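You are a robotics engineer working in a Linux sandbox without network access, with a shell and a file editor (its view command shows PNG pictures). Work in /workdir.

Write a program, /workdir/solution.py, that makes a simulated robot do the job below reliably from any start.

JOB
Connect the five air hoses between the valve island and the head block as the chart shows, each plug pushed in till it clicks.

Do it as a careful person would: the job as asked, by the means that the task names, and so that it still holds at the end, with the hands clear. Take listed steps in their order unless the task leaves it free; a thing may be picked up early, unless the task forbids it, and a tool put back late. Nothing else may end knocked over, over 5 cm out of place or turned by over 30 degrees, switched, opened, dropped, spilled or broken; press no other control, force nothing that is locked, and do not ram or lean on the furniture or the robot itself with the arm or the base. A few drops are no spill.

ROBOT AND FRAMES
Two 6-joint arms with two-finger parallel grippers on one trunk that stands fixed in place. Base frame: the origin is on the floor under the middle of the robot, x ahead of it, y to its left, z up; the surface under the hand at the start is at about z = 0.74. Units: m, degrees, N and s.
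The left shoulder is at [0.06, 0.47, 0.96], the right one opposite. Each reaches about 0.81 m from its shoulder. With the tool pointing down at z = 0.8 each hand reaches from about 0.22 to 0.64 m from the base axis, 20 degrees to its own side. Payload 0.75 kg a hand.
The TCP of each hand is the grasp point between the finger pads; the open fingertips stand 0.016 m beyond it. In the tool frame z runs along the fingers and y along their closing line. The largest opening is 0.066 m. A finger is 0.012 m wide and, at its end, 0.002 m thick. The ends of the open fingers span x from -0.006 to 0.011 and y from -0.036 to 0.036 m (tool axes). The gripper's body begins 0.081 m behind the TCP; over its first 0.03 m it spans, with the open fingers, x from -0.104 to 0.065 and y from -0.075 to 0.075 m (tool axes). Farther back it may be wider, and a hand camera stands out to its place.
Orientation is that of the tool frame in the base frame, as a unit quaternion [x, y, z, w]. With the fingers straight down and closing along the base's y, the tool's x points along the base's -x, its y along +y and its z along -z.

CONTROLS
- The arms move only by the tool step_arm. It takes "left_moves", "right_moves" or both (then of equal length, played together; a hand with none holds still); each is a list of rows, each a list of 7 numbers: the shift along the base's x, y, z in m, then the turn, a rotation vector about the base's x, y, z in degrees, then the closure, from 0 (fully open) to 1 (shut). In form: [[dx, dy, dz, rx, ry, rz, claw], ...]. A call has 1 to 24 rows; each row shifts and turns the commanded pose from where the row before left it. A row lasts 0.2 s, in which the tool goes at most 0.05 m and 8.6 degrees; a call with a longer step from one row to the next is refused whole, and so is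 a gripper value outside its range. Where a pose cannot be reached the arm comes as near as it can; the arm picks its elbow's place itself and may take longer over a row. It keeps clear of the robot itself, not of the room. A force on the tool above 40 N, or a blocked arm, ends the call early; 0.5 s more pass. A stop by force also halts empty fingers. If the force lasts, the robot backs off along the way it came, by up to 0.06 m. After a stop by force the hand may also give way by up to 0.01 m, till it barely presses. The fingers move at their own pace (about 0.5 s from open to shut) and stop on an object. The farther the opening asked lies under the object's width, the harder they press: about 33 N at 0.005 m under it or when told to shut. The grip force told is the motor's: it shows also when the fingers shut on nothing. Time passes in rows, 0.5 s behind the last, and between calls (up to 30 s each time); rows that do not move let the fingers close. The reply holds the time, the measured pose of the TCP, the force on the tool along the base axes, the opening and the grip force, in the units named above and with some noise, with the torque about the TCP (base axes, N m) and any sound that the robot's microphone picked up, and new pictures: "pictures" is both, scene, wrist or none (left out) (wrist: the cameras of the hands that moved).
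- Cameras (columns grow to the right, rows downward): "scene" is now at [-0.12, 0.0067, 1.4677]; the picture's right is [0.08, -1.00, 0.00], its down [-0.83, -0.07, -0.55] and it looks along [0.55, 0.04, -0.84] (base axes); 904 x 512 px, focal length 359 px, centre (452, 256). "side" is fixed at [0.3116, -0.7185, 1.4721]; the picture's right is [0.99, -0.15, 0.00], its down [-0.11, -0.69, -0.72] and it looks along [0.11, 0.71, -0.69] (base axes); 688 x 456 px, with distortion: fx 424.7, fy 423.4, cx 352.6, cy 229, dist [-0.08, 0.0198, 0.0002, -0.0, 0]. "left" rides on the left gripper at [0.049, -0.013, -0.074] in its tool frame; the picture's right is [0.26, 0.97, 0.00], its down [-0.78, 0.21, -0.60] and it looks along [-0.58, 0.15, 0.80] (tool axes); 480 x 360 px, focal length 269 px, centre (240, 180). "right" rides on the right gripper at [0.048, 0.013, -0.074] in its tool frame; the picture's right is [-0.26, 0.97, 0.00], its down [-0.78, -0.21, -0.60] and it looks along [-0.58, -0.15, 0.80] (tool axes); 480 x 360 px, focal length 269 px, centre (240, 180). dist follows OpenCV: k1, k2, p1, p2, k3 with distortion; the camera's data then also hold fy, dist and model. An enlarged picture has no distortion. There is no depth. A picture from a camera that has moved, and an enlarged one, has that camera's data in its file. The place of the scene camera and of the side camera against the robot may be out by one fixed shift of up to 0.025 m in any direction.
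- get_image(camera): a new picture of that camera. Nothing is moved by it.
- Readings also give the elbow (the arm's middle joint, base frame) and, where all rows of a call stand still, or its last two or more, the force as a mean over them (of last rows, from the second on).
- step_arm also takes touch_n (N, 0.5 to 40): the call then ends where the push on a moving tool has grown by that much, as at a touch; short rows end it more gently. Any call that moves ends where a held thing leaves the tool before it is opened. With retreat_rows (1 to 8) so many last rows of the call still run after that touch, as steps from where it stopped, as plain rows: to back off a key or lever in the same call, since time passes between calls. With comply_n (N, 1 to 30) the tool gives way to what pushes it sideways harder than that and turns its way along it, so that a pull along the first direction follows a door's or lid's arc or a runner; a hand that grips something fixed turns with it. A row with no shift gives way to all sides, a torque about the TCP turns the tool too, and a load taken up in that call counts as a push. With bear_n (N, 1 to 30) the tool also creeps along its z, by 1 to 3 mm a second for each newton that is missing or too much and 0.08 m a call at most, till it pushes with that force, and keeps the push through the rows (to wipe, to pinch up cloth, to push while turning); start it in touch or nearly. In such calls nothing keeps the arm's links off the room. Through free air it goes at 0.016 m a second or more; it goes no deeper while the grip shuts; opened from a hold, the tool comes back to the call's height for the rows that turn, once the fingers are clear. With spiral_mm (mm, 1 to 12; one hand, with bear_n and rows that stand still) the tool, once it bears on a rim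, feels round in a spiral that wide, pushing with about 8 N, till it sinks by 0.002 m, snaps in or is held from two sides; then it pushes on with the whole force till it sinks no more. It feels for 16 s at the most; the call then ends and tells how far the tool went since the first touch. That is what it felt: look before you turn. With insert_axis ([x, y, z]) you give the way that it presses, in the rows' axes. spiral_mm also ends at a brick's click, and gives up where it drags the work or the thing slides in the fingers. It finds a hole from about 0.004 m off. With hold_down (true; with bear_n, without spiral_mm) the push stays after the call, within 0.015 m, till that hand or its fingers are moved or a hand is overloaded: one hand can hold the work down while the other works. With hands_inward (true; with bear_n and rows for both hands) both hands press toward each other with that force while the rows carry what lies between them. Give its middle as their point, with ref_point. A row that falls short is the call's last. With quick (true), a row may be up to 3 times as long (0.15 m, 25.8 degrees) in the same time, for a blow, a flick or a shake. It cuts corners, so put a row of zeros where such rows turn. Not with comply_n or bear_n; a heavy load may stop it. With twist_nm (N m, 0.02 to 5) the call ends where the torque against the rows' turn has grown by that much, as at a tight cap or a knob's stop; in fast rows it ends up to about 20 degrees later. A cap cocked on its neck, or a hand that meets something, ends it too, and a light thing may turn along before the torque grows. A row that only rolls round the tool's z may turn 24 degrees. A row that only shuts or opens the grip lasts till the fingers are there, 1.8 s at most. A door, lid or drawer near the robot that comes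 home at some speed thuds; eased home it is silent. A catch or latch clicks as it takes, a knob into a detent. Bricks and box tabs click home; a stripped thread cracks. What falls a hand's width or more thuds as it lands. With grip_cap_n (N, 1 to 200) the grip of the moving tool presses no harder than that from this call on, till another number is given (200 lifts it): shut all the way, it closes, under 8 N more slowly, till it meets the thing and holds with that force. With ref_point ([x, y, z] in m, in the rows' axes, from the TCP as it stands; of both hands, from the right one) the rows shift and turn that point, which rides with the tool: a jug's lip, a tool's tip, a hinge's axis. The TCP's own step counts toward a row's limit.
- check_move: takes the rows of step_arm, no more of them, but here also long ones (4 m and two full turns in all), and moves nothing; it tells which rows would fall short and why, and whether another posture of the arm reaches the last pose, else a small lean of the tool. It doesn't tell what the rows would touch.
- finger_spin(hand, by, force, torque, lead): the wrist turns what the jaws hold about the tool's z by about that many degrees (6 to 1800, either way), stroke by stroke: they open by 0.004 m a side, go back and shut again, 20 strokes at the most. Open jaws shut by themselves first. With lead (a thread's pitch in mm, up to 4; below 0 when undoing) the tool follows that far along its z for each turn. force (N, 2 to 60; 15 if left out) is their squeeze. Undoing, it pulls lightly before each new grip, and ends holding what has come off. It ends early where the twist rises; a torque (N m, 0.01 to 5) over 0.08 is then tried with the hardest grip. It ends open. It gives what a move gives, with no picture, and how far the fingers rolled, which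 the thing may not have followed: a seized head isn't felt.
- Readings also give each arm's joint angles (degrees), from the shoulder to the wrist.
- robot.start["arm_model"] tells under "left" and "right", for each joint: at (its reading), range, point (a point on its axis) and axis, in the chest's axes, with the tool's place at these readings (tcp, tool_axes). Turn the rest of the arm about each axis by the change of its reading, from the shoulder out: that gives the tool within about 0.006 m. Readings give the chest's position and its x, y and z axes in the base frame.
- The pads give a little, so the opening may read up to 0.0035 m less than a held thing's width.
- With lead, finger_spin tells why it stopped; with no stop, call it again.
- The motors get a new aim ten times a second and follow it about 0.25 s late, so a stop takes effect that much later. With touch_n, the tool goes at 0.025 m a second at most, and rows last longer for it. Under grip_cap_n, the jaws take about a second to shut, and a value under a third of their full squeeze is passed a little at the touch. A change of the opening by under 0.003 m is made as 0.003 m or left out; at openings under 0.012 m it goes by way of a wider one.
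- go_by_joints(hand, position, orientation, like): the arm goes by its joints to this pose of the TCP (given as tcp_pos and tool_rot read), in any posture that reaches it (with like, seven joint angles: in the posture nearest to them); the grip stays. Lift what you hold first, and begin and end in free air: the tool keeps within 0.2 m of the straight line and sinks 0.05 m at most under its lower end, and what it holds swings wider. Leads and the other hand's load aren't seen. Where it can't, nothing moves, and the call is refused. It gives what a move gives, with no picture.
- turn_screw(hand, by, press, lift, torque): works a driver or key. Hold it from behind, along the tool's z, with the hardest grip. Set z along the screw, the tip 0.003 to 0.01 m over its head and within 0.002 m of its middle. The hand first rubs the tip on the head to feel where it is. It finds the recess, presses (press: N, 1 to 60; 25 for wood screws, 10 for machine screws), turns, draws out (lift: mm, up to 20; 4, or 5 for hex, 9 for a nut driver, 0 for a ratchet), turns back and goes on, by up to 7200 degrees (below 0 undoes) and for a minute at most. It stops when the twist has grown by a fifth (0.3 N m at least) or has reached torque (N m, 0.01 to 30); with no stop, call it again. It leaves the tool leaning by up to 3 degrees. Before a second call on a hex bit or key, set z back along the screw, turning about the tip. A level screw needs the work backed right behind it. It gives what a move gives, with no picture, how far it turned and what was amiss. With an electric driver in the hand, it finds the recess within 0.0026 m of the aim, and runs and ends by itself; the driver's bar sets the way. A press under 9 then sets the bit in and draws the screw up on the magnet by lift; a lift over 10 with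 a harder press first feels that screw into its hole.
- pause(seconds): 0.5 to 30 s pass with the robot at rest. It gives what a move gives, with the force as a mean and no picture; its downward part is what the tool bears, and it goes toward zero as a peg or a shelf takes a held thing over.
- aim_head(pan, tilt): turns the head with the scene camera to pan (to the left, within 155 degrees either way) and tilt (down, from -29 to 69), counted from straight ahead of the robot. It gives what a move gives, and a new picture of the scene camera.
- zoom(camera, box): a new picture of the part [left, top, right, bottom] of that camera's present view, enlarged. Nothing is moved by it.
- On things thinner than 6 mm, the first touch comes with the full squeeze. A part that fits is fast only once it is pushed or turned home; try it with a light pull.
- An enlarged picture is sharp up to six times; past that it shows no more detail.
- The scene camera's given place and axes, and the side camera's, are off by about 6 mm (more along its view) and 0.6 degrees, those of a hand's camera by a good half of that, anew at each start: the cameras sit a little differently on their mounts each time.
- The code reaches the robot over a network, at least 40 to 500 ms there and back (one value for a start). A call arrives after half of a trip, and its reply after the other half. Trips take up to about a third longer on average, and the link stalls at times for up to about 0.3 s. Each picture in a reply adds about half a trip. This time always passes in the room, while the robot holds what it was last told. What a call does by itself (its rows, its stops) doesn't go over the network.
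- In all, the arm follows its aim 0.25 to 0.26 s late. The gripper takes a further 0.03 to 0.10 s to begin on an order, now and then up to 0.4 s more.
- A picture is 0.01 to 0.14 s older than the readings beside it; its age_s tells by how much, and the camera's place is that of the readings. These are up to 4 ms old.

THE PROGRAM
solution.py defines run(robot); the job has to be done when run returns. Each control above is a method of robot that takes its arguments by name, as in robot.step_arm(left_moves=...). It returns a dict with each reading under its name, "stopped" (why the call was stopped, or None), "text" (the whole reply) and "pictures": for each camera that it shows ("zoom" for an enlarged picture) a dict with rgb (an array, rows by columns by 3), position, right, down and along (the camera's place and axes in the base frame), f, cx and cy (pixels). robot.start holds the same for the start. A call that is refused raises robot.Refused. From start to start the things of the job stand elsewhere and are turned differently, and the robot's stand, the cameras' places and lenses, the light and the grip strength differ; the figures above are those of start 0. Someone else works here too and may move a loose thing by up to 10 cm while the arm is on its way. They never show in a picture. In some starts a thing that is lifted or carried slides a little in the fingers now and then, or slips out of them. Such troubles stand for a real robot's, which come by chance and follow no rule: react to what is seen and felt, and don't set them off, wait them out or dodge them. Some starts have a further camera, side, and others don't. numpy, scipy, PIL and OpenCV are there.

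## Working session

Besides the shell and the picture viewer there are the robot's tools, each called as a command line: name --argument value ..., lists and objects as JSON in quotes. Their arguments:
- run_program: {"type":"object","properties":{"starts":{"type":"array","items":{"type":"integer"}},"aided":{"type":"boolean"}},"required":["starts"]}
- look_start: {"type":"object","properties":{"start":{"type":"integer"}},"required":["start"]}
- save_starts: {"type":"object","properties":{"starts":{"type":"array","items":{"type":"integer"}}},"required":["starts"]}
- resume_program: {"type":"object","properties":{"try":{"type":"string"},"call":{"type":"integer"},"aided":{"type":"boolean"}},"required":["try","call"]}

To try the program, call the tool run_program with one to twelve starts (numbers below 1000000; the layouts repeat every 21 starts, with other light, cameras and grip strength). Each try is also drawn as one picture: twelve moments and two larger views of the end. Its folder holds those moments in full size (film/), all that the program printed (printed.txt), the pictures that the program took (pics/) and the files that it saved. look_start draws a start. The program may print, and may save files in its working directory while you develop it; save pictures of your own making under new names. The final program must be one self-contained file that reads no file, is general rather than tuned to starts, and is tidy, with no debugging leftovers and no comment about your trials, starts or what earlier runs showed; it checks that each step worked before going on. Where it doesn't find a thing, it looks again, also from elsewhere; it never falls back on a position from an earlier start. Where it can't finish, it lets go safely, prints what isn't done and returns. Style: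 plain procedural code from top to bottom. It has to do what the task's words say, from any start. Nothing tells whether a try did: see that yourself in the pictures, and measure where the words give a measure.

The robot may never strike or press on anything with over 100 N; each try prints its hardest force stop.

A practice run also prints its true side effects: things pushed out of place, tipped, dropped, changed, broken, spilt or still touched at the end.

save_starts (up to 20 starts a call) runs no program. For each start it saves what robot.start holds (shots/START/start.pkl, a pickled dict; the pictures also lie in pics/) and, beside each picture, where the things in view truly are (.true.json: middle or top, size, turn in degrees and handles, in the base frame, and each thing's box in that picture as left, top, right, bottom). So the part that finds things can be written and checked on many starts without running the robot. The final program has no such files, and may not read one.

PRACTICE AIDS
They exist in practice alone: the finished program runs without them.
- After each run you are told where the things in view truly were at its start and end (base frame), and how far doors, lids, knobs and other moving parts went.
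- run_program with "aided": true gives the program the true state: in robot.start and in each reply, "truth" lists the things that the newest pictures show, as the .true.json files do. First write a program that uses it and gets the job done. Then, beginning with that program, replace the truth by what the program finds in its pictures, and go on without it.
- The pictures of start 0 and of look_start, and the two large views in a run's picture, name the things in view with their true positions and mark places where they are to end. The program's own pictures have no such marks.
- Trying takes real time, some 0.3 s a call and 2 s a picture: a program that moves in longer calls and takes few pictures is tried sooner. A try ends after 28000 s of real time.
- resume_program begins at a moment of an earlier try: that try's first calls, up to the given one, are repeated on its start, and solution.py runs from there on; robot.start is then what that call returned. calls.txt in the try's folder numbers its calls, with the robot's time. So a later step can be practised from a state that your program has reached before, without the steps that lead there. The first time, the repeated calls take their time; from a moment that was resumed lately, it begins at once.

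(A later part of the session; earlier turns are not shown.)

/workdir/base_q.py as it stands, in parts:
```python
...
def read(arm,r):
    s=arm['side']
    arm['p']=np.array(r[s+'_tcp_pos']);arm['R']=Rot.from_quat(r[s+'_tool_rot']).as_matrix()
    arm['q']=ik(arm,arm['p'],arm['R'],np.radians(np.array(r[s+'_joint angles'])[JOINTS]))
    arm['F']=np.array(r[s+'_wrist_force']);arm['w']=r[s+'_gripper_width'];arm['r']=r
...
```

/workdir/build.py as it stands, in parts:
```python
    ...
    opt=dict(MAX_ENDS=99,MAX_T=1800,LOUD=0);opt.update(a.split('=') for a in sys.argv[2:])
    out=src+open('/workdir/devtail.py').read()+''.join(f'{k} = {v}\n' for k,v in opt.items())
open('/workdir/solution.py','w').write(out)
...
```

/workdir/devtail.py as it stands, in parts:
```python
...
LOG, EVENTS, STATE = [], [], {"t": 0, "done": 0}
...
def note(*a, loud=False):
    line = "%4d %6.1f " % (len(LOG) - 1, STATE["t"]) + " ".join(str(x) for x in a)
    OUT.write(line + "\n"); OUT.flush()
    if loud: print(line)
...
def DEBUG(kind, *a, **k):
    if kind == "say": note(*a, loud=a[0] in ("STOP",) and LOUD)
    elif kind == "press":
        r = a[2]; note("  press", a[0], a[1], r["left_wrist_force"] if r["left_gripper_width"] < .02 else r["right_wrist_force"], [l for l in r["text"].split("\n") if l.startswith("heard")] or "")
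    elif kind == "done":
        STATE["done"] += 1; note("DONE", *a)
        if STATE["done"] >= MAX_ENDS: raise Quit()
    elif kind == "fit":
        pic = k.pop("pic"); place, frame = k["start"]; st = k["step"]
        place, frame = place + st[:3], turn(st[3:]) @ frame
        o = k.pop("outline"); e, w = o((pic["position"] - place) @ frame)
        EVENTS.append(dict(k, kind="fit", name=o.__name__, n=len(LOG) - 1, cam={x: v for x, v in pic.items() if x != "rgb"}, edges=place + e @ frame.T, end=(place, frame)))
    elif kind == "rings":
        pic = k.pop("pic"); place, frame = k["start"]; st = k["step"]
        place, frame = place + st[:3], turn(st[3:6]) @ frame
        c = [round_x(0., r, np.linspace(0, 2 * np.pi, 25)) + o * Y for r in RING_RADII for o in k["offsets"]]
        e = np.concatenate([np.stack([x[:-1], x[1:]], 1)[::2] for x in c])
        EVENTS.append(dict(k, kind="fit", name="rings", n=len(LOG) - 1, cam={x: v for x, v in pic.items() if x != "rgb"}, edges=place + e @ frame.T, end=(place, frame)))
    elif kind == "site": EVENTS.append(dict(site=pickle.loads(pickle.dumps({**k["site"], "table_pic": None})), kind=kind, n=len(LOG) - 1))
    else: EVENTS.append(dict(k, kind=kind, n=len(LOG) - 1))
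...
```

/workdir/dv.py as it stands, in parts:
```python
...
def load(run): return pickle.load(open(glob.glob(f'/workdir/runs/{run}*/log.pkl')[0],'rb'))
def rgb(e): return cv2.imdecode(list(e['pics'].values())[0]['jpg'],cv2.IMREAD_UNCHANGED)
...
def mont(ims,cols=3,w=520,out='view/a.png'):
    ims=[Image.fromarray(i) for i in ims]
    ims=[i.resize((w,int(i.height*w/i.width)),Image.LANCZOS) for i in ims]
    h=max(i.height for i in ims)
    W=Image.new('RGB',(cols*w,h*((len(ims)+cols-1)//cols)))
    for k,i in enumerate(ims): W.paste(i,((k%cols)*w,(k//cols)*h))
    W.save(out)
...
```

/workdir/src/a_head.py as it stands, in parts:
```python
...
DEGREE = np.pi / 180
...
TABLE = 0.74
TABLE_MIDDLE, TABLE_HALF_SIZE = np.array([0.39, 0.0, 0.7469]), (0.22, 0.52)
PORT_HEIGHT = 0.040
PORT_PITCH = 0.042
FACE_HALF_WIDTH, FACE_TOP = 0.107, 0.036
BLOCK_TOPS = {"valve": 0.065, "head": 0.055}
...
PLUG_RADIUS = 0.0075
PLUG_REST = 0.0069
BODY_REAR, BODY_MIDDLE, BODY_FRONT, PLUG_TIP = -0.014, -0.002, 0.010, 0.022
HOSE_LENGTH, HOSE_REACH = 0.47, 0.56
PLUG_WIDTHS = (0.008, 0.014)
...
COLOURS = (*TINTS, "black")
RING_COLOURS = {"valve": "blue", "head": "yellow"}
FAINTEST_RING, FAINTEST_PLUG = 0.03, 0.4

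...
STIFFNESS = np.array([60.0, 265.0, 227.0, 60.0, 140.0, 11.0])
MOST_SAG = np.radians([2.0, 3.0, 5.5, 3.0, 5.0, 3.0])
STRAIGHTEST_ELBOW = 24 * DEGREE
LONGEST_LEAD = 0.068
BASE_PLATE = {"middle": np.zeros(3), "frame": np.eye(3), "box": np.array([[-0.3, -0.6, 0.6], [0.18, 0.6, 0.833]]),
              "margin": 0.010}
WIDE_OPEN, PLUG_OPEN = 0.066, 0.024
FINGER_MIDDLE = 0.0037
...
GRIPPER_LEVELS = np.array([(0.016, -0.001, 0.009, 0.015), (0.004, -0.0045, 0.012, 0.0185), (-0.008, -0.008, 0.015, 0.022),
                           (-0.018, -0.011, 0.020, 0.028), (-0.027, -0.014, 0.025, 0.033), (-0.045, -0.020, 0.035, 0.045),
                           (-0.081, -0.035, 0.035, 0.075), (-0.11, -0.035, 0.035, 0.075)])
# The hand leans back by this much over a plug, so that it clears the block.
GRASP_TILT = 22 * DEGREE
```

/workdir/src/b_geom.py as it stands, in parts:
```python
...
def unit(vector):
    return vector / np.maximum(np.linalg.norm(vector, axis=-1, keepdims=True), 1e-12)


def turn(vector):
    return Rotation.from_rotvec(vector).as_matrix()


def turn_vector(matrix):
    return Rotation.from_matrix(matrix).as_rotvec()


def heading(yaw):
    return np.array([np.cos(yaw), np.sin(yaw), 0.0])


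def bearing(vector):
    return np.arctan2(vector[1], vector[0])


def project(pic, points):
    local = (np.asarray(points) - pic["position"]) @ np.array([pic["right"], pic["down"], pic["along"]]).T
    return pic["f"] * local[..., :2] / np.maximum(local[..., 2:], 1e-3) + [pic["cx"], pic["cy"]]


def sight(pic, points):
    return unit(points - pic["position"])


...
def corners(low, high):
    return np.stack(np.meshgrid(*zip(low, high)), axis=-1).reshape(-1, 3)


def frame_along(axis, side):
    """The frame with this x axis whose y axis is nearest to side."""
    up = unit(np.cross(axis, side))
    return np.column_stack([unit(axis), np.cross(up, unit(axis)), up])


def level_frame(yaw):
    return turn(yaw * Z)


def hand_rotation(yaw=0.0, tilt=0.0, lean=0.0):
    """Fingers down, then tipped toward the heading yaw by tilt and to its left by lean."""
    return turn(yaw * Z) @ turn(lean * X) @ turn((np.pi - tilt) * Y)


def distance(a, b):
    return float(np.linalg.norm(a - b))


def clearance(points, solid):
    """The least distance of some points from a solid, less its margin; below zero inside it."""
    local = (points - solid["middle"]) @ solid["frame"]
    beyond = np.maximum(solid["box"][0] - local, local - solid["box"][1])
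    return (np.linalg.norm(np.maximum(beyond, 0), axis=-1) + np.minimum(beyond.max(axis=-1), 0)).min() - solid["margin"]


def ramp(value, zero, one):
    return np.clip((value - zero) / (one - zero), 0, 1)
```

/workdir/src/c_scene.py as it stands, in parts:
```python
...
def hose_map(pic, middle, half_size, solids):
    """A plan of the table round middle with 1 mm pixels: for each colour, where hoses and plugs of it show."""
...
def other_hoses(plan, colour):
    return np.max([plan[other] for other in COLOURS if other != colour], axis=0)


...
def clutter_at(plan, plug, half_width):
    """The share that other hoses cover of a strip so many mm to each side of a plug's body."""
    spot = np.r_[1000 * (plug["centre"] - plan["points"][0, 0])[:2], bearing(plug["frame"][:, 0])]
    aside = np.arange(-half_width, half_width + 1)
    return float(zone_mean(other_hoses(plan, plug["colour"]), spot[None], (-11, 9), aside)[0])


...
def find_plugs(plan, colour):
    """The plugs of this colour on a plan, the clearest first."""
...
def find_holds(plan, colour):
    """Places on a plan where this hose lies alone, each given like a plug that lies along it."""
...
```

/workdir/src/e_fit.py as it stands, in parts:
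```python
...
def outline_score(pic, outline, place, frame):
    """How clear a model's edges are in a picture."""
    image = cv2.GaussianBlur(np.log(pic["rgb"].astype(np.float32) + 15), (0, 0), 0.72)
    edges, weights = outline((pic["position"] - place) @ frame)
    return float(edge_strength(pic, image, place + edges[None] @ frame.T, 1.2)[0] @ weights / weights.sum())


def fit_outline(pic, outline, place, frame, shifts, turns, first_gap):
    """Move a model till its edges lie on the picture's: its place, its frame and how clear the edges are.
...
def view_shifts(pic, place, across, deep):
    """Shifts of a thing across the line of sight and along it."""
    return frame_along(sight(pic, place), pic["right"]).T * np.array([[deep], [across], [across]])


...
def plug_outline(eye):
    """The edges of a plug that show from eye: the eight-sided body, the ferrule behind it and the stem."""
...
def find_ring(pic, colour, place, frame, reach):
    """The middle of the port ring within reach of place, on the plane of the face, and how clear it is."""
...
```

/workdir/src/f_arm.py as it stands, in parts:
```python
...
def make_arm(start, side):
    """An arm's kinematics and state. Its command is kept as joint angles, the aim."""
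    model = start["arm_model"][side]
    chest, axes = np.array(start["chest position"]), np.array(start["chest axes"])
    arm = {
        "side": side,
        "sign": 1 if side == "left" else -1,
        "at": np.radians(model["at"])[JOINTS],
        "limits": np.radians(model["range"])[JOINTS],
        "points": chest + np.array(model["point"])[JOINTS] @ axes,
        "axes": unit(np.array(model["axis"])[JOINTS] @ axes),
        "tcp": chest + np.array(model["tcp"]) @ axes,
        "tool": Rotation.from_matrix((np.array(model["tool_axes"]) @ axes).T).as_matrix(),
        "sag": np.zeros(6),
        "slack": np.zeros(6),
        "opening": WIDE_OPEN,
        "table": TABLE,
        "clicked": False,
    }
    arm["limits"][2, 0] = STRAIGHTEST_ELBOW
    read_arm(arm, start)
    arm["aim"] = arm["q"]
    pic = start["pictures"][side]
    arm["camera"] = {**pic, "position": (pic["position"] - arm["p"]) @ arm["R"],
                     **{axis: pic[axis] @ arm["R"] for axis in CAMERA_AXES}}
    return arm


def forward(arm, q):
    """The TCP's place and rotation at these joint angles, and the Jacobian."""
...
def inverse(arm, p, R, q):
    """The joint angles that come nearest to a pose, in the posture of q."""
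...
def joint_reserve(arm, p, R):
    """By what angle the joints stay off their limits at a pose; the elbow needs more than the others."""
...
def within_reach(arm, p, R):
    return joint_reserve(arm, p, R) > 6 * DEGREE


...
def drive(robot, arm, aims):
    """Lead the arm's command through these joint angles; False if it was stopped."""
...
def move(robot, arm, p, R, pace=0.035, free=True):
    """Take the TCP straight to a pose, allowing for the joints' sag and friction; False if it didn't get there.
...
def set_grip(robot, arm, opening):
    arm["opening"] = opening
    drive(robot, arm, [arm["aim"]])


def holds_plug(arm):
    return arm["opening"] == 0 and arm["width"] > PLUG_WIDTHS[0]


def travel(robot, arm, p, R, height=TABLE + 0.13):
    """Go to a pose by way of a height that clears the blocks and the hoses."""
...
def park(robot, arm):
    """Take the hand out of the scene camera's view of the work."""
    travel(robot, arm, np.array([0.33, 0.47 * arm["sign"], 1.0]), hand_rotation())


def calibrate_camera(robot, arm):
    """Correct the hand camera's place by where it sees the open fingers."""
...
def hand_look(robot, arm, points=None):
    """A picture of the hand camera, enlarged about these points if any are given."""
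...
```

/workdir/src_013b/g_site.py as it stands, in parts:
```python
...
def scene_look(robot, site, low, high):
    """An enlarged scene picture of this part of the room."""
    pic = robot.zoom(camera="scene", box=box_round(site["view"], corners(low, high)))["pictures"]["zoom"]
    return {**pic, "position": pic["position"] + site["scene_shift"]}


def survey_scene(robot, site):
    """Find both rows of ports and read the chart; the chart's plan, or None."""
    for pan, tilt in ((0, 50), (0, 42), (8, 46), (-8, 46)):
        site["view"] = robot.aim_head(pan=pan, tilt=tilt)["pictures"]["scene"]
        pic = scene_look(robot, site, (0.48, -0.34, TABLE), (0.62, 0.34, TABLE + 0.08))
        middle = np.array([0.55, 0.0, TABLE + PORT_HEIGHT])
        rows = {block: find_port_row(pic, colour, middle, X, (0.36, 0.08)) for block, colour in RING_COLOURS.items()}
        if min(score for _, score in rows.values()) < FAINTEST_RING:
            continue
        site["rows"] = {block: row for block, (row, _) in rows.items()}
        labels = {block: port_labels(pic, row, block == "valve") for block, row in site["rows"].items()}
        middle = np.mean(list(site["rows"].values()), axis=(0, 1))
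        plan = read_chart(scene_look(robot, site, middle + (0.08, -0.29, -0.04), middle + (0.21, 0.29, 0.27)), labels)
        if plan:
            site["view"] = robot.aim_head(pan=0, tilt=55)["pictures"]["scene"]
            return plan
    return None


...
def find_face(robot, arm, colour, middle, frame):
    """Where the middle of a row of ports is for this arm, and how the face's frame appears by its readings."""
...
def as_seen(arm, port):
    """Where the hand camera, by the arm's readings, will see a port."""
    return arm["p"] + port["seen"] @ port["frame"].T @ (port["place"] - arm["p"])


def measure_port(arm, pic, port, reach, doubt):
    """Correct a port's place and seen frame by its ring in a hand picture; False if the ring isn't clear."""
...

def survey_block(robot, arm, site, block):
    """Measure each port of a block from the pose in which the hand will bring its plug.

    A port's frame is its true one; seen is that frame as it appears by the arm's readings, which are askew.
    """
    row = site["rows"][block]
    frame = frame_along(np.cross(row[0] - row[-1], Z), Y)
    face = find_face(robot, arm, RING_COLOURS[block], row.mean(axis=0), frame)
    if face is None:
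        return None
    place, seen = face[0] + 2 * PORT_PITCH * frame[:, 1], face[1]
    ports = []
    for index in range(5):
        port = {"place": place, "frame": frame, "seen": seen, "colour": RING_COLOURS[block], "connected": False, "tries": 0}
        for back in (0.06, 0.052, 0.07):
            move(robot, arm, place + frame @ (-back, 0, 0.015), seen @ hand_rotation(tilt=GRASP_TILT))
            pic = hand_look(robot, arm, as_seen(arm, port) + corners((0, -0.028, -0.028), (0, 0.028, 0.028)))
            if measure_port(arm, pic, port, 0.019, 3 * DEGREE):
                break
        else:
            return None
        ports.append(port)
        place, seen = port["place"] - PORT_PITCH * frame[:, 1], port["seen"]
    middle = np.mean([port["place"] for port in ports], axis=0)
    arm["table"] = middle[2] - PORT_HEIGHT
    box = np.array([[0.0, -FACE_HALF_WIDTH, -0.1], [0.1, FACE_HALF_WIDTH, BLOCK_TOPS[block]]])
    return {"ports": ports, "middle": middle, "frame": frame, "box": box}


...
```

```bash
cd /workdir && python3 - <<'EOF'
s=open('src/a_head.py').read()
s=s.replace("STRAIGHTEST_ELBOW = 24 * DEGREE\n","STRAIGHTEST_ELBOW, STRAIGHTEST_WRIST = 24 * DEGREE, 4 * DEGREE\n")
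s=s.replace("FAINTEST_RING, FAINTEST_PLUG = 0.03, 0.4","FAINTEST_RING, FAINTEST_PLUG, FAINTEST_OUTLINE = 0.03, 0.4, 0.9")
open('src/a_head.py','w').write(s)
s=open('src/f_arm.py').read()
s=s.replace('''arm["limits"][2, 0] = STRAIGHTEST_ELBOW''','''arm["limits"][[2, 4], 0] = STRAIGHTEST_ELBOW, STRAIGHTEST_WRIST''')
open('src/f_arm.py','w').write(s)

s=open('src/g_site.py').read()
s=s[:s.index("def survey_block(")]+'''def port_roll(arm, place, frame):
    """The turn about a port's axis, toward the arm's shoulder, that brings the port well within reach."""
    for angle in (0, 8, 16, 23):
        roll = turn(-arm["sign"] * angle * DEGREE * X)
        if joint_reserve(arm, place, frame @ roll @ hand_rotation(tilt=GRASP_TILT)) > 8 * DEGREE:
            break
    return roll


def survey_block(robot, arm, site, block):
    """Measure each port of a block from the pose in which the hand will bring its plug.

    A port's frame is its true one; seen is that frame as it appears by the arm's readings, which are askew.
    """
    row = site["rows"][block]
    frame = frame_along(np.cross(row[0] - row[-1], Z), Y)
    face = find_face(robot, arm, RING_COLOURS[block], row.mean(axis=0), frame)
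    if face is None:
        return None
    place, seen = face[0] + 2 * PORT_PITCH * frame[:, 1], face[1]
    ports = []
    for _ in range(5):
        roll = port_roll(arm, place, frame)
        port = {"place": place, "frame": frame @ roll, "seen": seen @ roll, "colour": RING_COLOURS[block],
                "clicked": False, "connected": False, "tries": 0}
        for back in (0.06, 0.052, 0.07):
            move(robot, arm, place + port["frame"] @ (-back, 0, 0.015), port["seen"] @ hand_rotation(tilt=GRASP_TILT))
            pic = hand_look(robot, arm, as_seen(arm, port) + corners((0, -0.028, -0.028), (0, 0.028, 0.028)))
            if measure_port(arm, pic, port, 0.019, 3 * DEGREE):
                break
        else:
            return None
        ports.append(port)
        place, seen = port["place"] - PORT_PITCH * frame[:, 1], port["seen"] @ roll.T
    middle = np.mean([port["place"] for port in ports], axis=0)
    arm["table"] = middle[2] - PORT_HEIGHT
    box = np.array([[0.0, -FACE_HALF_WIDTH, -0.1], [0.1, FACE_HALF_WIDTH, BLOCK_TOPS[block]]])
    return {"ports": ports, "middle": middle, "frame": frame, "box": box, "margin": 0.004}


def seated_plugs(site):
    box = np.array([[-0.04, -0.009, -0.009], [0.0, 0.009, 0.009]])
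    return [{"middle": port["place"], "frame": port["frame"], "box": box, "margin": 0.003}
            for block in site["blocks"].values() for port in block["ports"] if port["connected"]]


def solids(site):
    """What the hands have to keep off."""
    return [*site["blocks"].values(), BASE_PLATE, *seated_plugs(site)]


def free_blocks(site, colour):
    return [block for block, port in site["hoses"][colour].items() if not port["connected"]]


def open_ends(site):
    return [(colour, block) for colour in COLOURS for block in free_blocks(site, colour)]


def anchors(site, colour):
    return [port["place"] for port in site["hoses"][colour].values() if port["connected"]]


# ---------------------------------------------------------------- finding the loose ends

def look_at_table(robot, site):
    """Map the hoses, and check that each plug which has clicked still hides its port's ring."""
    pic = scene_look(robot, site, (0.19, -0.48, TABLE), (0.58, 0.45, TABLE))
    for block in site["blocks"].values():
        for port in block["ports"]:
            clear = find_ring(pic, port["colour"], port["place"], block["frame"], 0.01)[1]
            port["connected"] = port["clicked"] and clear < 0.7 * block["ring"]
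    site["plan"] = hose_map(pic, TABLE_MIDDLE, TABLE_HALF_SIZE, solids(site))


def finger_solids(arm):
    fingers = []
    for (tip, *_), (root, front, rear, half) in zip(GRIPPER_LEVELS, GRIPPER_LEVELS[1:6]):
        for side in (1, -1):
            inner, outer = side * (arm["width"] / 2 - 0.001), side * (arm["width"] / 2 + half - 0.011)
            box = np.sort([[front - 0.001, inner, root], [rear + 0.001, outer, tip + 0.001]], axis=0)
            fingers.append({"middle": arm["p"], "frame": arm["R"], "box": box})
    return fingers


def hand_map(robot, arm, site, middle, reach):
    """A picture of the hand camera, and the plan of the table round middle that it gives."""
    pic = hand_look(robot, arm)
    return pic, hose_map(pic, middle, (reach + 0.05, reach + 0.05), seated_plugs(site) + finger_solids(arm))


def failures_at(site, plug):
    """How often this find could not be taken where it lies."""
    return sum(other["colour"] == plug["colour"] and distance(other["centre"], plug["centre"]) < 0.025
               for other in site["failures"])


def sort_out(site, colour, finds):
    """Of some finds, the one or two that can be the loose ends of this hose, each with the block that it goes to."""
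    free = free_blocks(site, colour)
    plugs = [plug for plug in finds if plug["colour"] == colour and failures_at(site, plug) < 2
             and all(distance(plug["centre"], anchor) < HOSE_REACH for anchor in anchors(site, colour))]
    sets = [[plug] for plug in plugs]
    if len(free) == 2:
        sets += [pair for pair in itertools.combinations(plugs, 2)
                 if 0.04 < distance(pair[0]["centre"], pair[1]["centre"]) < HOSE_REACH + 0.03]
    best = max(sets, key=lambda ends: sum(plug["score"] - FAINTEST_PLUG for plug in ends), default=[])
    if len(best) == 1:
        free = [min(free, key=lambda block: distance(site["blocks"][block]["middle"], best[0]["centre"]))]
    return [{**plug, "block": block} for plug, block in zip(sorted(best, key=lambda plug: -plug["centre"][1]), free)]


def loose_ends(site, finds):
    return [end for colour in COLOURS for end in sort_out(site, colour, finds)]


def search_by_hand(robot, site, block, finds, stations):
    """Add what this block's hand sees from some stations (x, y, tilt) to the finds, as long as it misses an end."""
    arm = site["arms"][block]
    for x, y, tilt in stations:
        seen = [(end["colour"], end["block"]) for end in loose_ends(site, finds) if end["score"] > 0.6]
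        missing = [colour for colour in COLOURS if block in free_blocks(site, colour) and (colour, block) not in seen]
        if not missing:
            break
        middle = np.array([x, y * arm["sign"], arm["table"] + PLUG_REST])
        if travel(robot, arm, middle + 0.16 * Z, hand_rotation(tilt=tilt * DEGREE)):
            plan = hand_map(robot, arm, site, middle, 0.13)[1]
            finds += [plug for colour in missing for plug in find_plugs(plan, colour)
                      if min(clearance(plug["centre"][None], solid) for solid in solids(site)) > -0.02]
    park(robot, arm)


def find_ends(robot, site):
    """The loose ends. The hands look for missing ones, first by the base plate, whose edge hides a strip of the table."""
    finds = [plug for colour in COLOURS if free_blocks(site, colour) for plug in find_plugs(site["plan"], colour)]
    for stations in (((0.28, 0.24, -22), (0.28, 0.38, -22), (0.28, 0.08, -22)), ((0.42, 0.33, -10), (0.42, 0.12, -10))):
        for block in site["arms"]:
            search_by_hand(robot, site, block, finds, stations)
        if loose_ends(site, finds):
            break
    return loose_ends(site, finds)
'''
s=s.replace('''        site["rows"] = {block: row for block, (row, _) in rows.items()}
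''','''        site["rows"] = {block: row for block, (row, _) in rows.items()}
''')
s=s.replace('''        for port in block["ports"]:
            clear = find_ring(pic, port["colour"], port["place"], block["frame"], 0.01)[1]
            port["connected"] = port["clicked"] and clear < 0.7 * block["ring"]
''','''        rings = [find_ring(pic, port["colour"], port["place"], block["frame"], 0.01)[1] for port in block["ports"]]
        bare = block.setdefault("bare_ring", np.median(rings))
        for port, ring in zip(block["ports"], rings):
            port["connected"] = port["clicked"] and ring < 0.65 * bare
''')
open('src/g_site.py','w').write(s)

s=open('src/f_arm.py').read()
s=s.replace('''    travel(robot, arm, np.array([0.33, 0.47 * arm["sign"], 1.0]), hand_rotation())
''','''    rest = np.array([0.33, 0.47 * arm["sign"], 1.0])
    for _ in range(3):
        if distance(arm["p"], rest) < 0.05 or travel(robot, arm, rest, hand_rotation()):
            return
''')
open('src/f_arm.py','w').write(s)
EOF
cat > src/h_pick.py <<'EOF'


# ---------------------------------------------------------------- picking a plug up

def gripper_hull():
    """Points on the outside of the gripper, in the tool's frame."""
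    body = [(x, y, z) for z, front, rear, half in GRIPPER_LEVELS for x in (front, rear) for y in np.linspace(-half, half, 5)]
    camera = corners((0.05, -0.025, -0.09), (0.07, 0.025, -0.062))
    return np.vstack([body, camera, corners((-0.104, -0.03, -0.11), (-0.07, 0.03, -0.081))])


def grasp_pose(plug, grasp, back=0.0):
    """The TCP's pose for a grasp (twist, tilt, lean) with the fingertips just on the table, or so far back from it."""
    relative = hand_rotation(*grasp)
    tips = corners((-0.0048, -0.0095, 0), (0.0048, 0.0095, 0))
    beyond = (PLUG_REST + (tips @ relative[2]).min()) / -relative[2, 2]
    pinch = np.array([FINGER_MIDDLE, 0.0, 0.016 - beyond + back])
    R = plug["frame"] @ relative
    return plug["centre"] - 0.001 * plug["frame"][:, 0] - R @ pinch, R


def grasp_room(site, plug, grasp):
    """How much room the gripper has to spare at a grasp."""
    p, R = grasp_pose(plug, grasp)
    hull = p + gripper_hull() @ R.T
    return min(clearance(hull, solid) for solid in solids(site))


def grasp_in_reach(arm, plug, grasp):
    return all(within_reach(arm, *grasp_pose(plug, grasp, back)) for back in (0.0, 0.1))


def fit_for_port(grasp):
    twist, tilt, lean = grasp
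    return abs(twist) < np.pi / 2 and tilt == GRASP_TILT and abs(lean) < 13 * DEGREE


def choose_grasp(arm, site, plug):
    """The plainest grasp that the arm can reach and that has room, or None."""
    twists = np.radians([0, 10, -10, 20, -20, 180, 168, -168])
    leans = np.radians([0, 6, -6, 12, -12, 18, -18, 24, -24, 32, -32])
    options = []
    for grasp in itertools.product(twists, (GRASP_TILT, 10 * DEGREE, 0.0), leans):
        twist, tilt, lean = grasp
        cost = abs(np.sin(twist)) / 0.15 + abs(lean) / 0.15 + 2 * (np.cos(twist) < 0)
        cost += 0 if fit_for_port(grasp) else 4 + 2 * tilt
        room = grasp_room(site, plug, grasp)
        if room > -0.005:
            options.append((cost - 1000 * min(room, 0), grasp))
    return next((grasp for _, grasp in sorted(options) if grasp_in_reach(arm, plug, grasp)), None)


def fit_lying_plug(pic, plug, across, deep):
    """A lying plug as its outline shows it, or None. Its roll is taken as small, since closing fingers turn it."""
    turns = plug["frame"].T * np.array([[3], [3], [5]]) * DEGREE
    shifts = view_shifts(pic, plug["centre"], across, deep)
    fits = [fit_outline(pic, plug_outline, plug["centre"], turn(yaw * DEGREE * Z) @ plug["frame"], shifts, turns, across)
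            for yaw in (0, 10, -10)]
    centre, frame, score = max(fits, key=lambda fit: fit[2])
    DEBUG("plug", pic=pic, centre=centre, frame=frame)
    DEBUG("say", " lying", round(score, 2), centre, (centre - plug["centre"]) * 1000, np.degrees(turn_vector(frame @ level_frame(bearing(frame[:, 0])).T)))
    side = np.r_[frame[:2, 1], np.clip(frame[2, 1], -0.09, 0.09)]
    return {**plug, "centre": centre, "frame": frame_along(frame[:, 0], side)} if score > FAINTEST_OUTLINE else None


def spot_plug(robot, arm, site, plug, reach):
    """The plug that the hand camera sees nearest to where it is expected; None if it is missing or under a hose."""
    pic, plan = hand_map(robot, arm, site, plug["centre"], reach)
    finds = [find for find in find_plugs(plan, plug["colour"]) if distance(find["centre"], plug["centre"]) < reach]
    for find in sorted(finds, key=lambda find: 3 * distance(find["centre"], plug["centre"]) - find["score"])[:2]:
        fitted = fit_lying_plug(pic, find, 0.002, 0.008)
        if fitted:
            DEBUG("say", " cover", round(clutter_at(plan, find, 3), 2))
            return fitted if clutter_at(plan, find, 3) < 0.1 else None
    return None


def close_in(robot, arm, site, plug):
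    """Bring the open fingers down round a plug, looking again on the way; the plug and the grasp, or None."""
    set_grip(robot, arm, PLUG_OPEN)
    for _ in range(4):
        grasp = choose_grasp(arm, site, plug)
        DEBUG("say", "grasp", arm["side"], plug["colour"], plug["centre"], round(np.degrees(bearing(plug["frame"][:, 0]))), grasp and np.degrees(grasp), grasp and grasp_room(site, plug, grasp))
        if grasp is None or not travel(robot, arm, *grasp_pose(plug, grasp, 0.10)):
            return None
        expected, plug = plug, spot_plug(robot, arm, site, plug, 0.13)
        if plug is None:
            return None
        if distance(plug["centre"], expected["centre"]) > 0.035 or plug["frame"][:, 0] @ expected["frame"][:, 0] < 0.95:
            continue
        move(robot, arm, *grasp_pose(plug, grasp, 0.045))
        plug = spot_plug(robot, arm, site, plug, 0.02)
        if plug is None:
            return None
        room = min(grasp_room(site, expected, grasp), 0)
        if grasp_room(site, plug, grasp) < room - 0.005 and choose_grasp(arm, site, plug) != grasp:
            continue
        move(robot, arm, *grasp_pose(plug, grasp, 0.018), pace=0.01)
        pic = hand_look(robot, arm, plug["centre"] + corners([-0.02] * 3, [0.02] * 3))
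        plug = fit_lying_plug(pic, plug, 0.0025, 0.003)
        if plug is None or not move(robot, arm, *grasp_pose(plug, grasp, 0.007), pace=0.005):
            return None
        move(robot, arm, *grasp_pose(plug, grasp, -0.0005), pace=0.004, free=False)
        return plug, grasp
    return None


def pick_up(robot, arm, site, end):
    """Take a plug and lift it; how it lies in the tool's frame and whether the grasp suits its port, or None."""
    found = close_in(robot, arm, site, end)
    if found is None:
        return None
    plug, grasp = found
    set_grip(robot, arm, 0.0)
    DEBUG("say", " closed", arm["width"])
    if arm["width"] > PLUG_WIDTHS[1]:
        # A hose that lies beside the plug is caught as well: grip above it.
        set_grip(robot, arm, PLUG_OPEN)
        move(robot, arm, arm["p"] + 0.0045 * Z, arm["R"], pace=0.003, free=False)
        set_grip(robot, arm, 0.0)
        DEBUG("say", " closed", arm["width"])
    if not PLUG_WIDTHS[0] < arm["width"] < PLUG_WIDTHS[1]:
        set_grip(robot, arm, PLUG_OPEN)
        return None
    axis = hand_rotation(0, *grasp[1:])[0] * np.sign(np.cos(grasp[0]))
    held = {"centre": (plug["centre"] - arm["p"]) @ arm["R"] * (1, 0, 1), "frame": frame_along(axis, Y)}
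    move(robot, arm, arm["p"] + 0.05 * Z, arm["R"], pace=0.015)
    return held, fit_for_port(grasp)


def held_corners(arm, held):
    box = corners((-0.024, -0.012, -0.011), (0.024, 0.012, 0.011))
    return arm["p"] + (held["centre"] + box @ held["frame"].T) @ arm["R"].T


def held_tilt(held):
    return np.arcsin(held["frame"][2, 0])


def fit_held_plug(arm, pic, held, loyalty):
    """How the plug lies in the tool's frame now, or None. It counts as moved where a fit is clearer by this factor."""
    R = arm["R"]
    place, frame = arm["p"] + R @ held["centre"], R @ held["frame"]
    shifts, turns = R.T * np.array([[0.002], [0.0005], [0.002]]), R.T * np.array([[1.5], [5], [1.5]]) * DEGREE
    fits = [(place, frame, loyalty * outline_score(pic, plug_outline, place, frame))]
    fits += [fit_outline(pic, plug_outline, place, turn(tilt * DEGREE * R[:, 1]) @ frame, shifts, turns, first_gap)
             for tilt, first_gap in ((0, 0.0005), (0, 0.002), (-7, 0.0015), (7, 0.0015))]
    place, frame, score = max(fits, key=lambda fit: fit[2])
    held = {"centre": (place - arm["p"]) @ R, "frame": frame_along(frame[:, 0] @ R, Y)}
    DEBUG("plug", pic=pic, centre=place, frame=frame)
    DEBUG("say", " held", round(score, 2), held["centre"] * 1000, np.degrees([held_tilt(held), held["frame"][1, 0]]), arm["width"], np.array([fit[2] for fit in fits]))
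    return held if score > FAINTEST_OUTLINE else None


def well_held(arm, held):
    """Whether the plug alone is between the fingers, deep enough and at an angle fit for its port."""
    along = (FINGER_MIDDLE - held["centre"][0]) / held["frame"][0, 0]
    depth = held["centre"][2] + along * held["frame"][2, 0]
    return (PLUG_WIDTHS[0] < arm["width"] < PLUG_WIDTHS[1] and 16 * DEGREE < held_tilt(held) < 36 * DEGREE
            and -0.009 < along < 0.003 and depth < 0.0148)


# ---------------------------------------------------------------- bringing a plug into the open

def free_spots(site, arm, colour, away, radius, tether):
    """Places for what the hand holds, the best first.

    They are clear of other hoses, about radius from away, and within tether of the hose's seated end.
    """
    points = site["plan"]["points"][::12, ::12].reshape(-1, 3)
    clutter = cv2.GaussianBlur(other_hoses(site["plan"], colour), (0, 0), 12)[::12, ::12].ravel()

    def spans(place):
        return np.linalg.norm(points[:, :2] - place[:2], axis=1)

    cost = 4 * clutter + abs(spans(away) - radius) + 0.3 * spans(arm["p"])
    valve, head = (site["blocks"][block]["middle"] for block in RING_COLOURS)
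    allowed = (points[:, 0] > 0.27) & (points[:, 0] < min(valve[0], head[0]) - 0.085)
    allowed &= (points[:, 1] < valve[1] + 0.16) & (points[:, 1] > head[1] - 0.22)
    for anchor in anchors(site, colour):
        allowed &= spans(anchor) < max(tether, distance(anchor[:2], arm["p"][:2]))
    return points[allowed][np.argsort(cost[allowed])] * (1, 1, 0) + arm["table"] * Z


def put_down(robot, arm, poses, height):
    """Lower the hand to the first of these poses that it can reach, and let go."""
    for p, R in poses:
        if within_reach(arm, p, R):
            DEBUG("say", " lay down", p, np.degrees(bearing(-R[:, 0])))
            if travel(robot, arm, p + 0.03 * Z, R, height):
                move(robot, arm, p, R, pace=0.008, free=False)
            break
    set_grip(robot, arm, PLUG_OPEN)


def lay_down(robot, arm, site, end, held):
    """Lay the plug in the hand level on a free spot where its own arm can take it well."""
    taker = site["arms"][end["block"]]
    flipped = held["frame"][0, 0] > 0
    tilt = np.clip(held_tilt(held) * (-1 if flipped else 1), 0, 35 * DEGREE)
    rest = max(0.019, (hand_rotation(0, tilt) @ -held["centre"])[2] + PLUG_RADIUS + 0.002)
    spots = free_spots(site, arm, end["colour"], arm["p"], 0.0, HOSE_LENGTH - 0.04) if holds_plug(arm) else []
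    poses = ((spot + rest * Z, hand_rotation(yaw + flipped * np.pi, tilt))
             for spot in spots for yaw in taker["sign"] * np.radians([65, 35])
             if grasp_in_reach(taker, {"centre": spot + 0.01 * heading(yaw), "frame": level_frame(yaw)}, (0, GRASP_TILT, 0)))
    put_down(robot, arm, poses, TABLE + 0.13)


def choose_hold(site, colour, place):
    """An arm, a place on the hose near this one and a grasp by which the hose can be taken, or None."""
    holds = [hold for hold in find_holds(site["plan"], colour) if distance(hold["centre"], place) < 0.2
             and all(distance(hold["centre"], anchor) > 0.18 for anchor in anchors(site, colour))]
    for hold in sorted(holds, key=lambda hold: distance(hold["centre"], place) + site["random"].uniform(0, 0.02)):
        for arm in sorted(site["arms"].values(), key=lambda arm: -arm["sign"] * hold["centre"][1]):
            for grasp in ((0.0, 0.0, 0.0), (np.pi, 0.0, 0.0)):
                if grasp_room(site, hold, grasp) > 0.003 and grasp_in_reach(arm, hold, grasp):
                    return arm, hold, grasp
    return None


def drag_hose(robot, site, colour, place):
    """Pull a plug that is near this place but can't be taken or seen into the open, by its hose."""
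    choice = choose_hold(site, colour, place)
    DEBUG("say", "DRAG", colour, place, choice and (choice[0]["side"], choice[1]["centre"]))
    if choice is None:
        return
    arm, hold, grasp = choice
    set_grip(robot, arm, PLUG_OPEN)
    holds = []
    if travel(robot, arm, *grasp_pose(hold, grasp, 0.05)):
        plan = hand_map(robot, arm, site, hold["centre"], 0.03)[1]
        holds = [other["centre"] for other in find_holds(plan, colour) if distance(other["centre"], hold["centre"]) < 0.03
                 and abs(other["frame"][:, 0] @ hold["frame"][:, 0]) > 0.8]
    if holds:
        centre = min(holds, key=lambda centre: distance(centre, hold["centre"]))
        hold = {**hold, "centre": np.r_[centre[:2], arm["table"] + PLUG_REST]}
        move(robot, arm, *grasp_pose(hold, grasp, 0.012), pace=0.01)
        move(robot, arm, *grasp_pose(hold, grasp, -0.006), pace=0.004, free=False)
        set_grip(robot, arm, 0.0)
        DEBUG("say", " closed", arm["width"])
        span = distance(hold["centre"], place)
        spots = free_spots(site, arm, colour, place, span + 0.08, HOSE_LENGTH - 0.08 - 2 * span) if arm["width"] > 0.001 else []
        put_down(robot, arm, ((spot + 0.022 * Z, arm["R"]) for spot in spots), TABLE + 0.075)
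    park(robot, arm)
EOF
cat > src/i_insert.py <<'EOF'


# ---------------------------------------------------------------- pushing a plug home

def tip_offset(port, held):
    """From the TCP to the plug's tip, when the plug is square to its port."""
    return port["frame"] @ (held["centre"] @ held["frame"] + PLUG_TIP * X)


def port_pose(port, held, gap, offset=np.zeros(3)):
    """The TCP's pose with the plug square to its port and its tip so far before it."""
    return port["place"] + port["frame"] @ (offset - gap * X) - tip_offset(port, held), port["seen"] @ held["frame"].T


def tip_in_port(arm, port, held):
    """The place of the plug's tip in its port's frame."""
    tip = arm["R"] @ (held["centre"] + PLUG_TIP * held["frame"][:, 0])
    return (arm["p"] + tip - as_seen(arm, port)) @ port["seen"]


def measure_at_port(robot, arm, port, held):
    """Measure the held plug and its port's ring in one picture; how the plug is held, or None."""
    ring = as_seen(arm, port) + corners((0, -0.014, -0.014), (0, 0.014, 0.014))
    pic = hand_look(robot, arm, np.vstack([held_corners(arm, held), ring]))
    measure_port(arm, pic, port, 0.008, 0.3 * DEGREE)
    return fit_held_plug(arm, pic, held, 1.12)


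def line_up(robot, arm, port, held):
    """Bring the plug square and close before its port; how it is held, or None if that is no longer fit."""
    for _ in range(4):
        for gap, pace in ((0.052, 0.015), (0.028, 0.005), (0.016, 0.005)):
            move(robot, arm, *port_pose(port, held, gap), pace=pace)
            held = measure_at_port(robot, arm, port, held) if holds_plug(arm) else None
            if held is None or not well_held(arm, held):
                return None
        askew = np.linalg.norm(turn_vector(port_pose(port, held, 0)[1] @ arm["R"].T))
        DEBUG("say", " lined", tip_in_port(arm, port, held) * 1000, np.degrees(askew))
        if np.linalg.norm(tip_in_port(arm, port, held)[1:]) < 0.003 and askew < 3 * DEGREE:
            return held
    return None


def press(robot, arm, port, held, offset, lead, force):
    """Push the plug along its port's axis with about this force, through the joints' springiness; False if stopped."""
    depth = tip_in_port(arm, port, held)[0] + 0.001 * np.sign(force)
    q = inverse(arm, *port_pose(port, held, -depth, offset), arm["q"])
    for slant in np.arange(0, 0.8, 0.05):
        push = force * unit(port["frame"][:, 0] - slant * arm["sign"] * Y) * np.hypot(1, slant)
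        torques = forward(arm, q)[2].T @ np.r_[push, np.cross(tip_offset(port, held), push)]
        aim = np.clip(q + lead + torques / STIFFNESS, *arm["limits"].T)
        if distance(forward(arm, aim)[0], arm["p"]) < LONGEST_LEAD:
            break
    through = drive(robot, arm, [(arm["aim"] + aim) / 2, aim])
    DEBUG("press", force, tip_in_port(arm, port, held) * 1000, arm)
    return through


def push_home(robot, arm, port, held, offset):
    """Lead the lined-up plug into its port and push harder and harder until it clicks; how deep its tip went."""
    for gap in (0.011, 0.007, 0.004, 0.0015, -0.001, -0.004):
        move(robot, arm, *port_pose(port, held, gap, offset), pace=0.003, free=gap > 0.001)
        DEBUG("say", " step", tip_in_port(arm, port, held) * 1000)
    lead, arm["clicked"] = arm["sag"] + arm["slack"], False
    for force in (2, 4, 7, 10, 13, 16, 19, 22, 25, 28):
        through = press(robot, arm, port, held, offset, lead, force)
        depth = tip_in_port(arm, port, held)[0]
        if arm["clicked"] or not through or not holds_plug(arm) or force >= 7 and depth < 0.003:
            break
    press(robot, arm, port, held, offset, arm["sag"], 0)
    return depth


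def plug_in(robot, arm, port, held):
    """Carry the lifted plug to its port, push it home and let go; False if it has to be taken afresh."""
    held = fit_held_plug(arm, hand_look(robot, arm, held_corners(arm, held)), held, 1.0) if holds_plug(arm) else None
    if held is None or not well_held(arm, held) or not travel(robot, arm, *port_pose(port, held, 0.065)):
        return False
    for offset in 0.0012 * np.array([0 * Z, 0 * Z, Z, -Z, Y, -Y]):
        lined_up = line_up(robot, arm, port, held)
        if lined_up is None:
            break
        held = lined_up
        depth = push_home(robot, arm, port, held, offset)
        if arm["clicked"]:
            set_grip(robot, arm, PLUG_OPEN)
            move(robot, arm, arm["p"] - 0.04 * arm["R"][:, 2], arm["R"], pace=0.012)
            return True
        move(robot, arm, *port_pose(port, held, 0.015, offset), pace=0.005, free=False)
        if depth > 0.009:
            break
    move(robot, arm, *port_pose(port, held, 0.05), pace=0.015)
    return False
EOF
cat > src/j_run.py <<'EOF'


# ---------------------------------------------------------------- the job

def covering(site, colour, block, plug):
    """From 0 to 1, how surely this end's hose will lie over a plug once it is connected."""
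    ports = site["hoses"][colour]
    place, outward = ports[block]["place"], -site["blocks"][block]["frame"][:, 0]
    across = np.mean([port["place"] for port in ports.values()], axis=0) - place
    depth = np.sqrt(max(2 * (HOSE_LENGTH / np.pi) ** 2 - across @ across, 0.005))
    angles = np.linspace(0, np.pi / 2, 25)[:, None]
    bow = place + (1 - np.cos(angles)) * across + (0.024 + depth * np.sin(angles)) * outward
    return ramp(np.linalg.norm((bow - plug["centre"])[:, :2], axis=1).min(), 0.055, 0.025)


def end_cost(site, end, ends):
    """How bad it is to connect this end next. No hose shall come to lie over a loose plug or push it out of sight."""
    port = site["hoses"][end["colour"]][end["block"]]
    threats = [covering(site, colour, block, end) for colour, block in open_ends(site) if colour != end["colour"]]
    cost = port["tries"] + 0.5 * len(free_blocks(site, end["colour"])) + 0.3 * (end["block"] == "head")
    cost -= 3 * max(threats, default=0) + 4 * ramp(end["centre"][0], 0.28, 0.24) + 2 * ramp(end["centre"][0], 0.45, 0.49)
    cost += 3 * ramp(clutter_at(site["plan"], end, 16), 0, 0.1) + 5 * ramp(end["score"], 0.7, FAINTEST_PLUG)
    for other in ends:
        if other["colour"] != end["colour"]:
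            cost += 10 * covering(site, end["colour"], end["block"], other)
        elif other is not end:
            cost += 2 * ramp(distance(port["place"], other["centre"]), 0.42, 0.6)
    return cost


def connect_end(robot, site, end):
    """Pick a plug up and plug it in. One that isn't held as its port needs it is laid down in the open instead."""
    own, port = site["arms"][end["block"]], site["hoses"][end["colour"]][end["block"]]
    arm = next((arm for arm in (own, *site["arms"].values()) if choose_grasp(arm, site, end)), own)
    port["tries"] += 1
    lifted = pick_up(robot, arm, site, end)
    if lifted is None:
        site["failures"].append(end)
    else:
        held, fit = lifted
        port["clicked"] = fit and arm is own and plug_in(robot, arm, port, held)
        if not port["clicked"]:
            lay_down(robot, arm, site, end, held)
    DEBUG("done" if lifted and port["clicked"] else "say", end["colour"], end["block"], port["tries"])
    park(robot, arm)


def stir_up(robot, site):
    """Pull at the far part of a hose whose loose end is nowhere to be seen."""
    colour, block = site["random"].choice(open_ends(site))
    start = next(port["place"] for other, port in site["hoses"][colour].items() if other != block)
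    places = [hold["centre"] for hold in find_holds(site["plan"], colour)]
    if places:
        drag_hose(robot, site, colour, max(places, key=lambda place: distance(place, start) * site["random"].uniform(0.7, 1)))
    site["failures"] = []


def connect_hoses(robot, site):
    look_at_table(robot, site)
    for _ in range(MOST_ROUNDS):
        if not open_ends(site):
            return
        ends = find_ends(robot, site)
        DEBUG("say", "ends", *["%s/%s %.3f,%.3f s%.2f c%.1f |" % (end["colour"], end["block"][0], *end["centre"][:2], end["score"], end_cost(site, end, ends)) for end in ends])
        end = min(ends, key=lambda end: end_cost(site, end, ends), default=None)
        if end is None:
            stir_up(robot, site)
        elif failures_at(site, end):
            drag_hose(robot, site, end["colour"], end["centre"])
            site["failures"].append(end)
        else:
            connect_end(robot, site, end)
        look_at_table(robot, site)


def survey(robot, site):
    """Read the chart and measure all ports; False if that fails."""
    chart = survey_scene(robot, site)
    DEBUG("say", chart)
    if chart is None:
        return False
    for block, arm in site["arms"].items():
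        site["blocks"][block] = survey_block(robot, arm, site, block) or survey_block(robot, arm, site, block)
        park(robot, arm)
        if site["blocks"][block] is None:
            return False
    shifts = [site["blocks"][block]["middle"] - row.mean(axis=0) for block, row in site["rows"].items()]
    site["scene_shift"] = np.mean(shifts, axis=0) * (1, 1, 0)
    site["hoses"] = {colour: {block: site["blocks"][block]["ports"][index] for block, index in ports.items()}
                     for colour, ports in chart.items()}
    DEBUG("site", site=site)
    return True


def run(robot):
    arms = {"valve": make_arm(robot.start, "left"), "head": make_arm(robot.start, "right")}
    site = {"arms": arms, "blocks": {}, "scene_shift": np.zeros(3), "failures": [], "random": np.random.default_rng(0)}
    for arm in arms.values():
        calibrate_camera(robot, arm)
        park(robot, arm)
    if not survey(robot, site):
        print("Not done: the chart or the ports could not be made out, so no hose is connected.")
        return
    try:
        connect_hoses(robot, site)
    except robot.Refused as refusal:
        print(f"The robot refused a call: {refusal}")
        for arm in arms.values():
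            set_grip(robot, arm, PLUG_OPEN)
            park(robot, arm)
    undone = [f"the {colour} hose at the {block} block" for colour, block in open_ends(site)]
    print("Not connected: " + ", ".join(undone) + "." if undone else "All five hoses are connected.")
EOF
python3 - <<'EOF'
s=open('/workdir/src/a_head.py').read()
s+='''MOST_ROUNDS = 50
'''
s=s.replace("GRASP_TILT = 22 * DEGREE\nMOST_ROUNDS = 50\n","GRASP_TILT = 22 * DEGREE\n\n# A round is one try at one end; ten are needed if nothing goes wrong.\nMOST_ROUNDS = 50\n")
open('/workdir/src/a_head.py','w').write(s)
d=open('/workdir/devtail.py').read()
old=d[d.index('    elif kind == "press":'):d.index('    elif kind == "done":')]
d=d.replace(old,'''    elif kind == "press":
        r = LOG[-1]; note("  press", a[0], a[1], r[a[2]["side"] + "_wrist_force"], [l for l in r["text"].split("\\n") if l.startswith("heard")] or "")
''')
old=d[d.index('    elif kind == "fit":'):d.index('    elif kind == "rings":')]
d=d.replace(old,'''    elif kind == "plug":
        pic = k["pic"]; place, frame = k["centre"], k["frame"]
        e, w = plug_outline((pic["position"] - place) @ frame)
        EVENTS.append(dict(kind="fit", name="plug_outline", n=len(LOG) - 1, cam={x: v for x, v in pic.items() if x != "rgb"}, edges=place + e @ frame.T, end=(place, frame)))
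''')
d=d.replace('{**k["site"], "table_pic": None}','{**k["site"], "view": None}')
open('/workdir/devtail.py','w').write(d)
EOF
sed -n '/^def covering/,$p' src/j_run.py | wc -l; cat src/*.py | wc -l
```

```text
108
1374
```

```bash
cd /workdir && export OMP_NUM_THREADS=1 && python3 - <<'EOF'
s=open('src/h_pick.py').read()
s=s.replace('''        span = distance(hold["centre"], place)
        spots = free_spots(site, arm, colour, place, span + 0.08, HOSE_LENGTH - 0.08 - 2 * span) if arm["width"] > 0.001 else []
''','''        radius = distance(hold["centre"], place) + 0.08
        spots = free_spots(site, arm, colour, place, radius, HOSE_LENGTH / 2) if arm["width"] > 0.001 else []
''')
open('src/h_pick.py','w').write(s)
EOF
cat > t15.py <<'EOF'
from dv import *
import time
class Fake:
    def __init__(s,pic): s.pic=pic
    def zoom(s,**k): return {'pictures':{'zoom':s.pic}}
ims=[]
for r,n in ((49,440),(47,304),(44,196),(42,39)):
    L,E=load('013_start%d'%r); old=[ev for ev in E if ev['kind']=='site'][0]['site']
    st=pickle.load(open('shots/0/start.pkl','rb'))
    site={**old,'arms':{'valve':make_arm(st,'left'),'head':make_arm(st,'right')},'failures':[],'random':np.random.default_rng(0)}
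    for B in site['blocks'].values():
        B['margin']=.004
        for p in B['ports']: p['clicked']=True
    for m in (39,n):
        pic={**L[m]['pics']['zoom'],'rgb':rgb(L[m])};t=time.time();look_at_table(Fake(pic),site)
    print(r,open_ends(site),time.time()-t);t=time.time()
    finds=[plug for colour in COLOURS if free_blocks(site, colour) for plug in find_plugs(site["plan"], colour)]
    ends=loose_ends(site,finds)
    print(*["%s/%s %.3f,%.3f s%.2f c%.1f |" % (end["colour"], end["block"][0], *end["centre"][:2], end["score"], end_cost(site, end, ends)) for end in ends],time.time()-t)
    im=(255*(pic['rgb']/255.)**.7).astype('uint8');P=lambda p:tuple(project({**pic,'position':pic['position']+site['scene_shift']},p).astype(int))
    for end in ends:
        t=time.time();g=choose_grasp(site['arms'][end['block']],site,end);t1=time.time();c=choose_hold(site,end['colour'],end['centre'])
        print('  ',end['colour'],g and np.degrees(g).round(),round(t1-t,2),c and (c[0]['side'],c[1]['centre']),round(time.time()-t1,2))
        cv2.circle(im,P(end['centre']),14,(255,0,255),1)
        if c:
            a,h,_=c;cv2.line(im,P(h['centre']-.012*h['frame'][:,1]),P(h['centre']+.012*h['frame'][:,1]),(0,255,255),2)
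            a['p']=h['centre'];sp=free_spots(site,a,end['colour'],end['centre'],distance(h['centre'],end['centre'])+.08,.235)
            cv2.arrowedLine(im,P(h['centre']),P(sp[0]),(255,255,255),1)
    ims.append(im[20:430,60:840])
mont(ims,2,780)
EOF
python3 t15.py
```

```text
49 [('black', 'valve'), ('black', 'head')] 1.9671456813812256
black/h 0.341,-0.387 s0.88 c1.3 | 0.9846992492675781
   black [ 0. 22.  0.] 0.61 ('right', array([ 0.343, -0.361,  0.747])) 0.21
47 [('red', 'valve'), ('blue', 'valve'), ('yellow', 'head'), ('green', 'valve'), ('black', 'head')] 1.9478538036346436
red/v 0.333,0.265 s1.00 c18.4 | blue/v 0.508,0.208 s0.77 c0.8 | yellow/h 0.306,0.135 s1.00 c1.2 | green/v 0.496,0.175 s1.00 c-3.2 | 5.716947793960571
   red [ 0. 22.  0.] 0.39 ('left', array([0.328, 0.215, 0.747])) 0.06
   blue [180.  22.   0.] 0.4 None 0.06
   yellow [ 0. 22. -6.] 0.42 ('right', array([ 0.297, -0.008,  0.747])) 0.16
   green [-20.  22. -12.] 0.58 None 0.08
44 [('red', 'valve'), ('red', 'head'), ('yellow', 'valve'), ('yellow', 'head'), ('green', 'valve'), ('black', 'valve'), ('black', 'head')] 1.446030855178833
red/v 0.334,0.232 s1.00 c2.5 | yellow/v 0.260,0.117 s1.00 c3.3 | yellow/h 0.311,-0.389 s0.93 c4.1 | green/v 0.397,0.235 s1.00 c1.0 | black/v 0.301,0.193 s1.00 c1.0 | black/h 0.341,-0.324 s0.88 c1.6 | 5.046514511108398
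   red [ 0. 22.  0.] 0.36 ('left', array([0.332, 0.092, 0.747])) 0.04
   yellow [ 0. 22.  6.] 0.38 None 0.32
   yellow [ 0. 22.  0.] 0.35 ('right', array([ 0.311, -0.351,  0.747])) 0.16
   green [ 0. 22.  0.] 0.36 ('left', array([0.391, 0.198, 0.747])) 0.08
   black [ 0. 22.  0.] 0.36 ('left', array([0.301, 0.161, 0.747])) 0.28
   black [ 0. 22.  0.] 0.36 ('right', array([ 0.34 , -0.33 ,  0.747])) 0.24
42 [('red', 'valve'), ('red', 'head'), ('blue', 'valve'), ('blue', 'head'), ('yellow', 'valve'), ('yellow', 'head'), ('green', 'valve'), ('green', 'head'), ('black', 'valve'), ('black', 'head')] 0.9469215869903564
red/v 0.376,0.109 s1.00 c3.3 | red/h 0.426,-0.403 s1.00 c1.9 | blue/v 0.543,0.269 s1.00 c9.0 | blue/h 0.427,-0.235 s1.00 c-1.6 | yellow/v 0.244,0.285 s1.00 c-0.8 | yellow/h 0.237,-0.231 s0.99 c9.1 | green/v 0.383,0.188 s1.00 c0.8 | green/h 0.485,-0.317 s0.99 c-0.4 | black/v 0.373,0.276 s0.99 c1.0 | black/h 0.292,-0.236 s0.76 c3.0 | 6.703028440475464
   red [ 0. 22.  0.] 0.32 ('left', array([0.372, 0.057, 0.747])) 0.12
   red [ 0. 22.  0.] 0.46 ('right', array([ 0.418, -0.36 ,  0.747])) 0.18
   blue [0. 0. 0.] 0.41 None 0.29
   blue [ 0. 22.  0.] 0.36 ('right', array([ 0.433, -0.211,  0.747])) 0.2
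   yellow [20. 22.  0.] 0.46 None 0.31
   yellow [-10.  22. -12.] 0.33 None 0.34
   green [ 0. 22.  0.] 0.35 ('left', array([0.388, 0.152, 0.747])) 0.15
   green [10. 22.  0.] 0.58 ('right', array([ 0.431, -0.147,  0.747])) 0.39
   black [ 0. 22.  0.] 0.5 ('left', array([0.376, 0.28 , 0.747])) 0.53
   black [ 0. 22.  0.] 0.46 ('right', array([ 0.299, -0.211,  0.747])) 0.62
```

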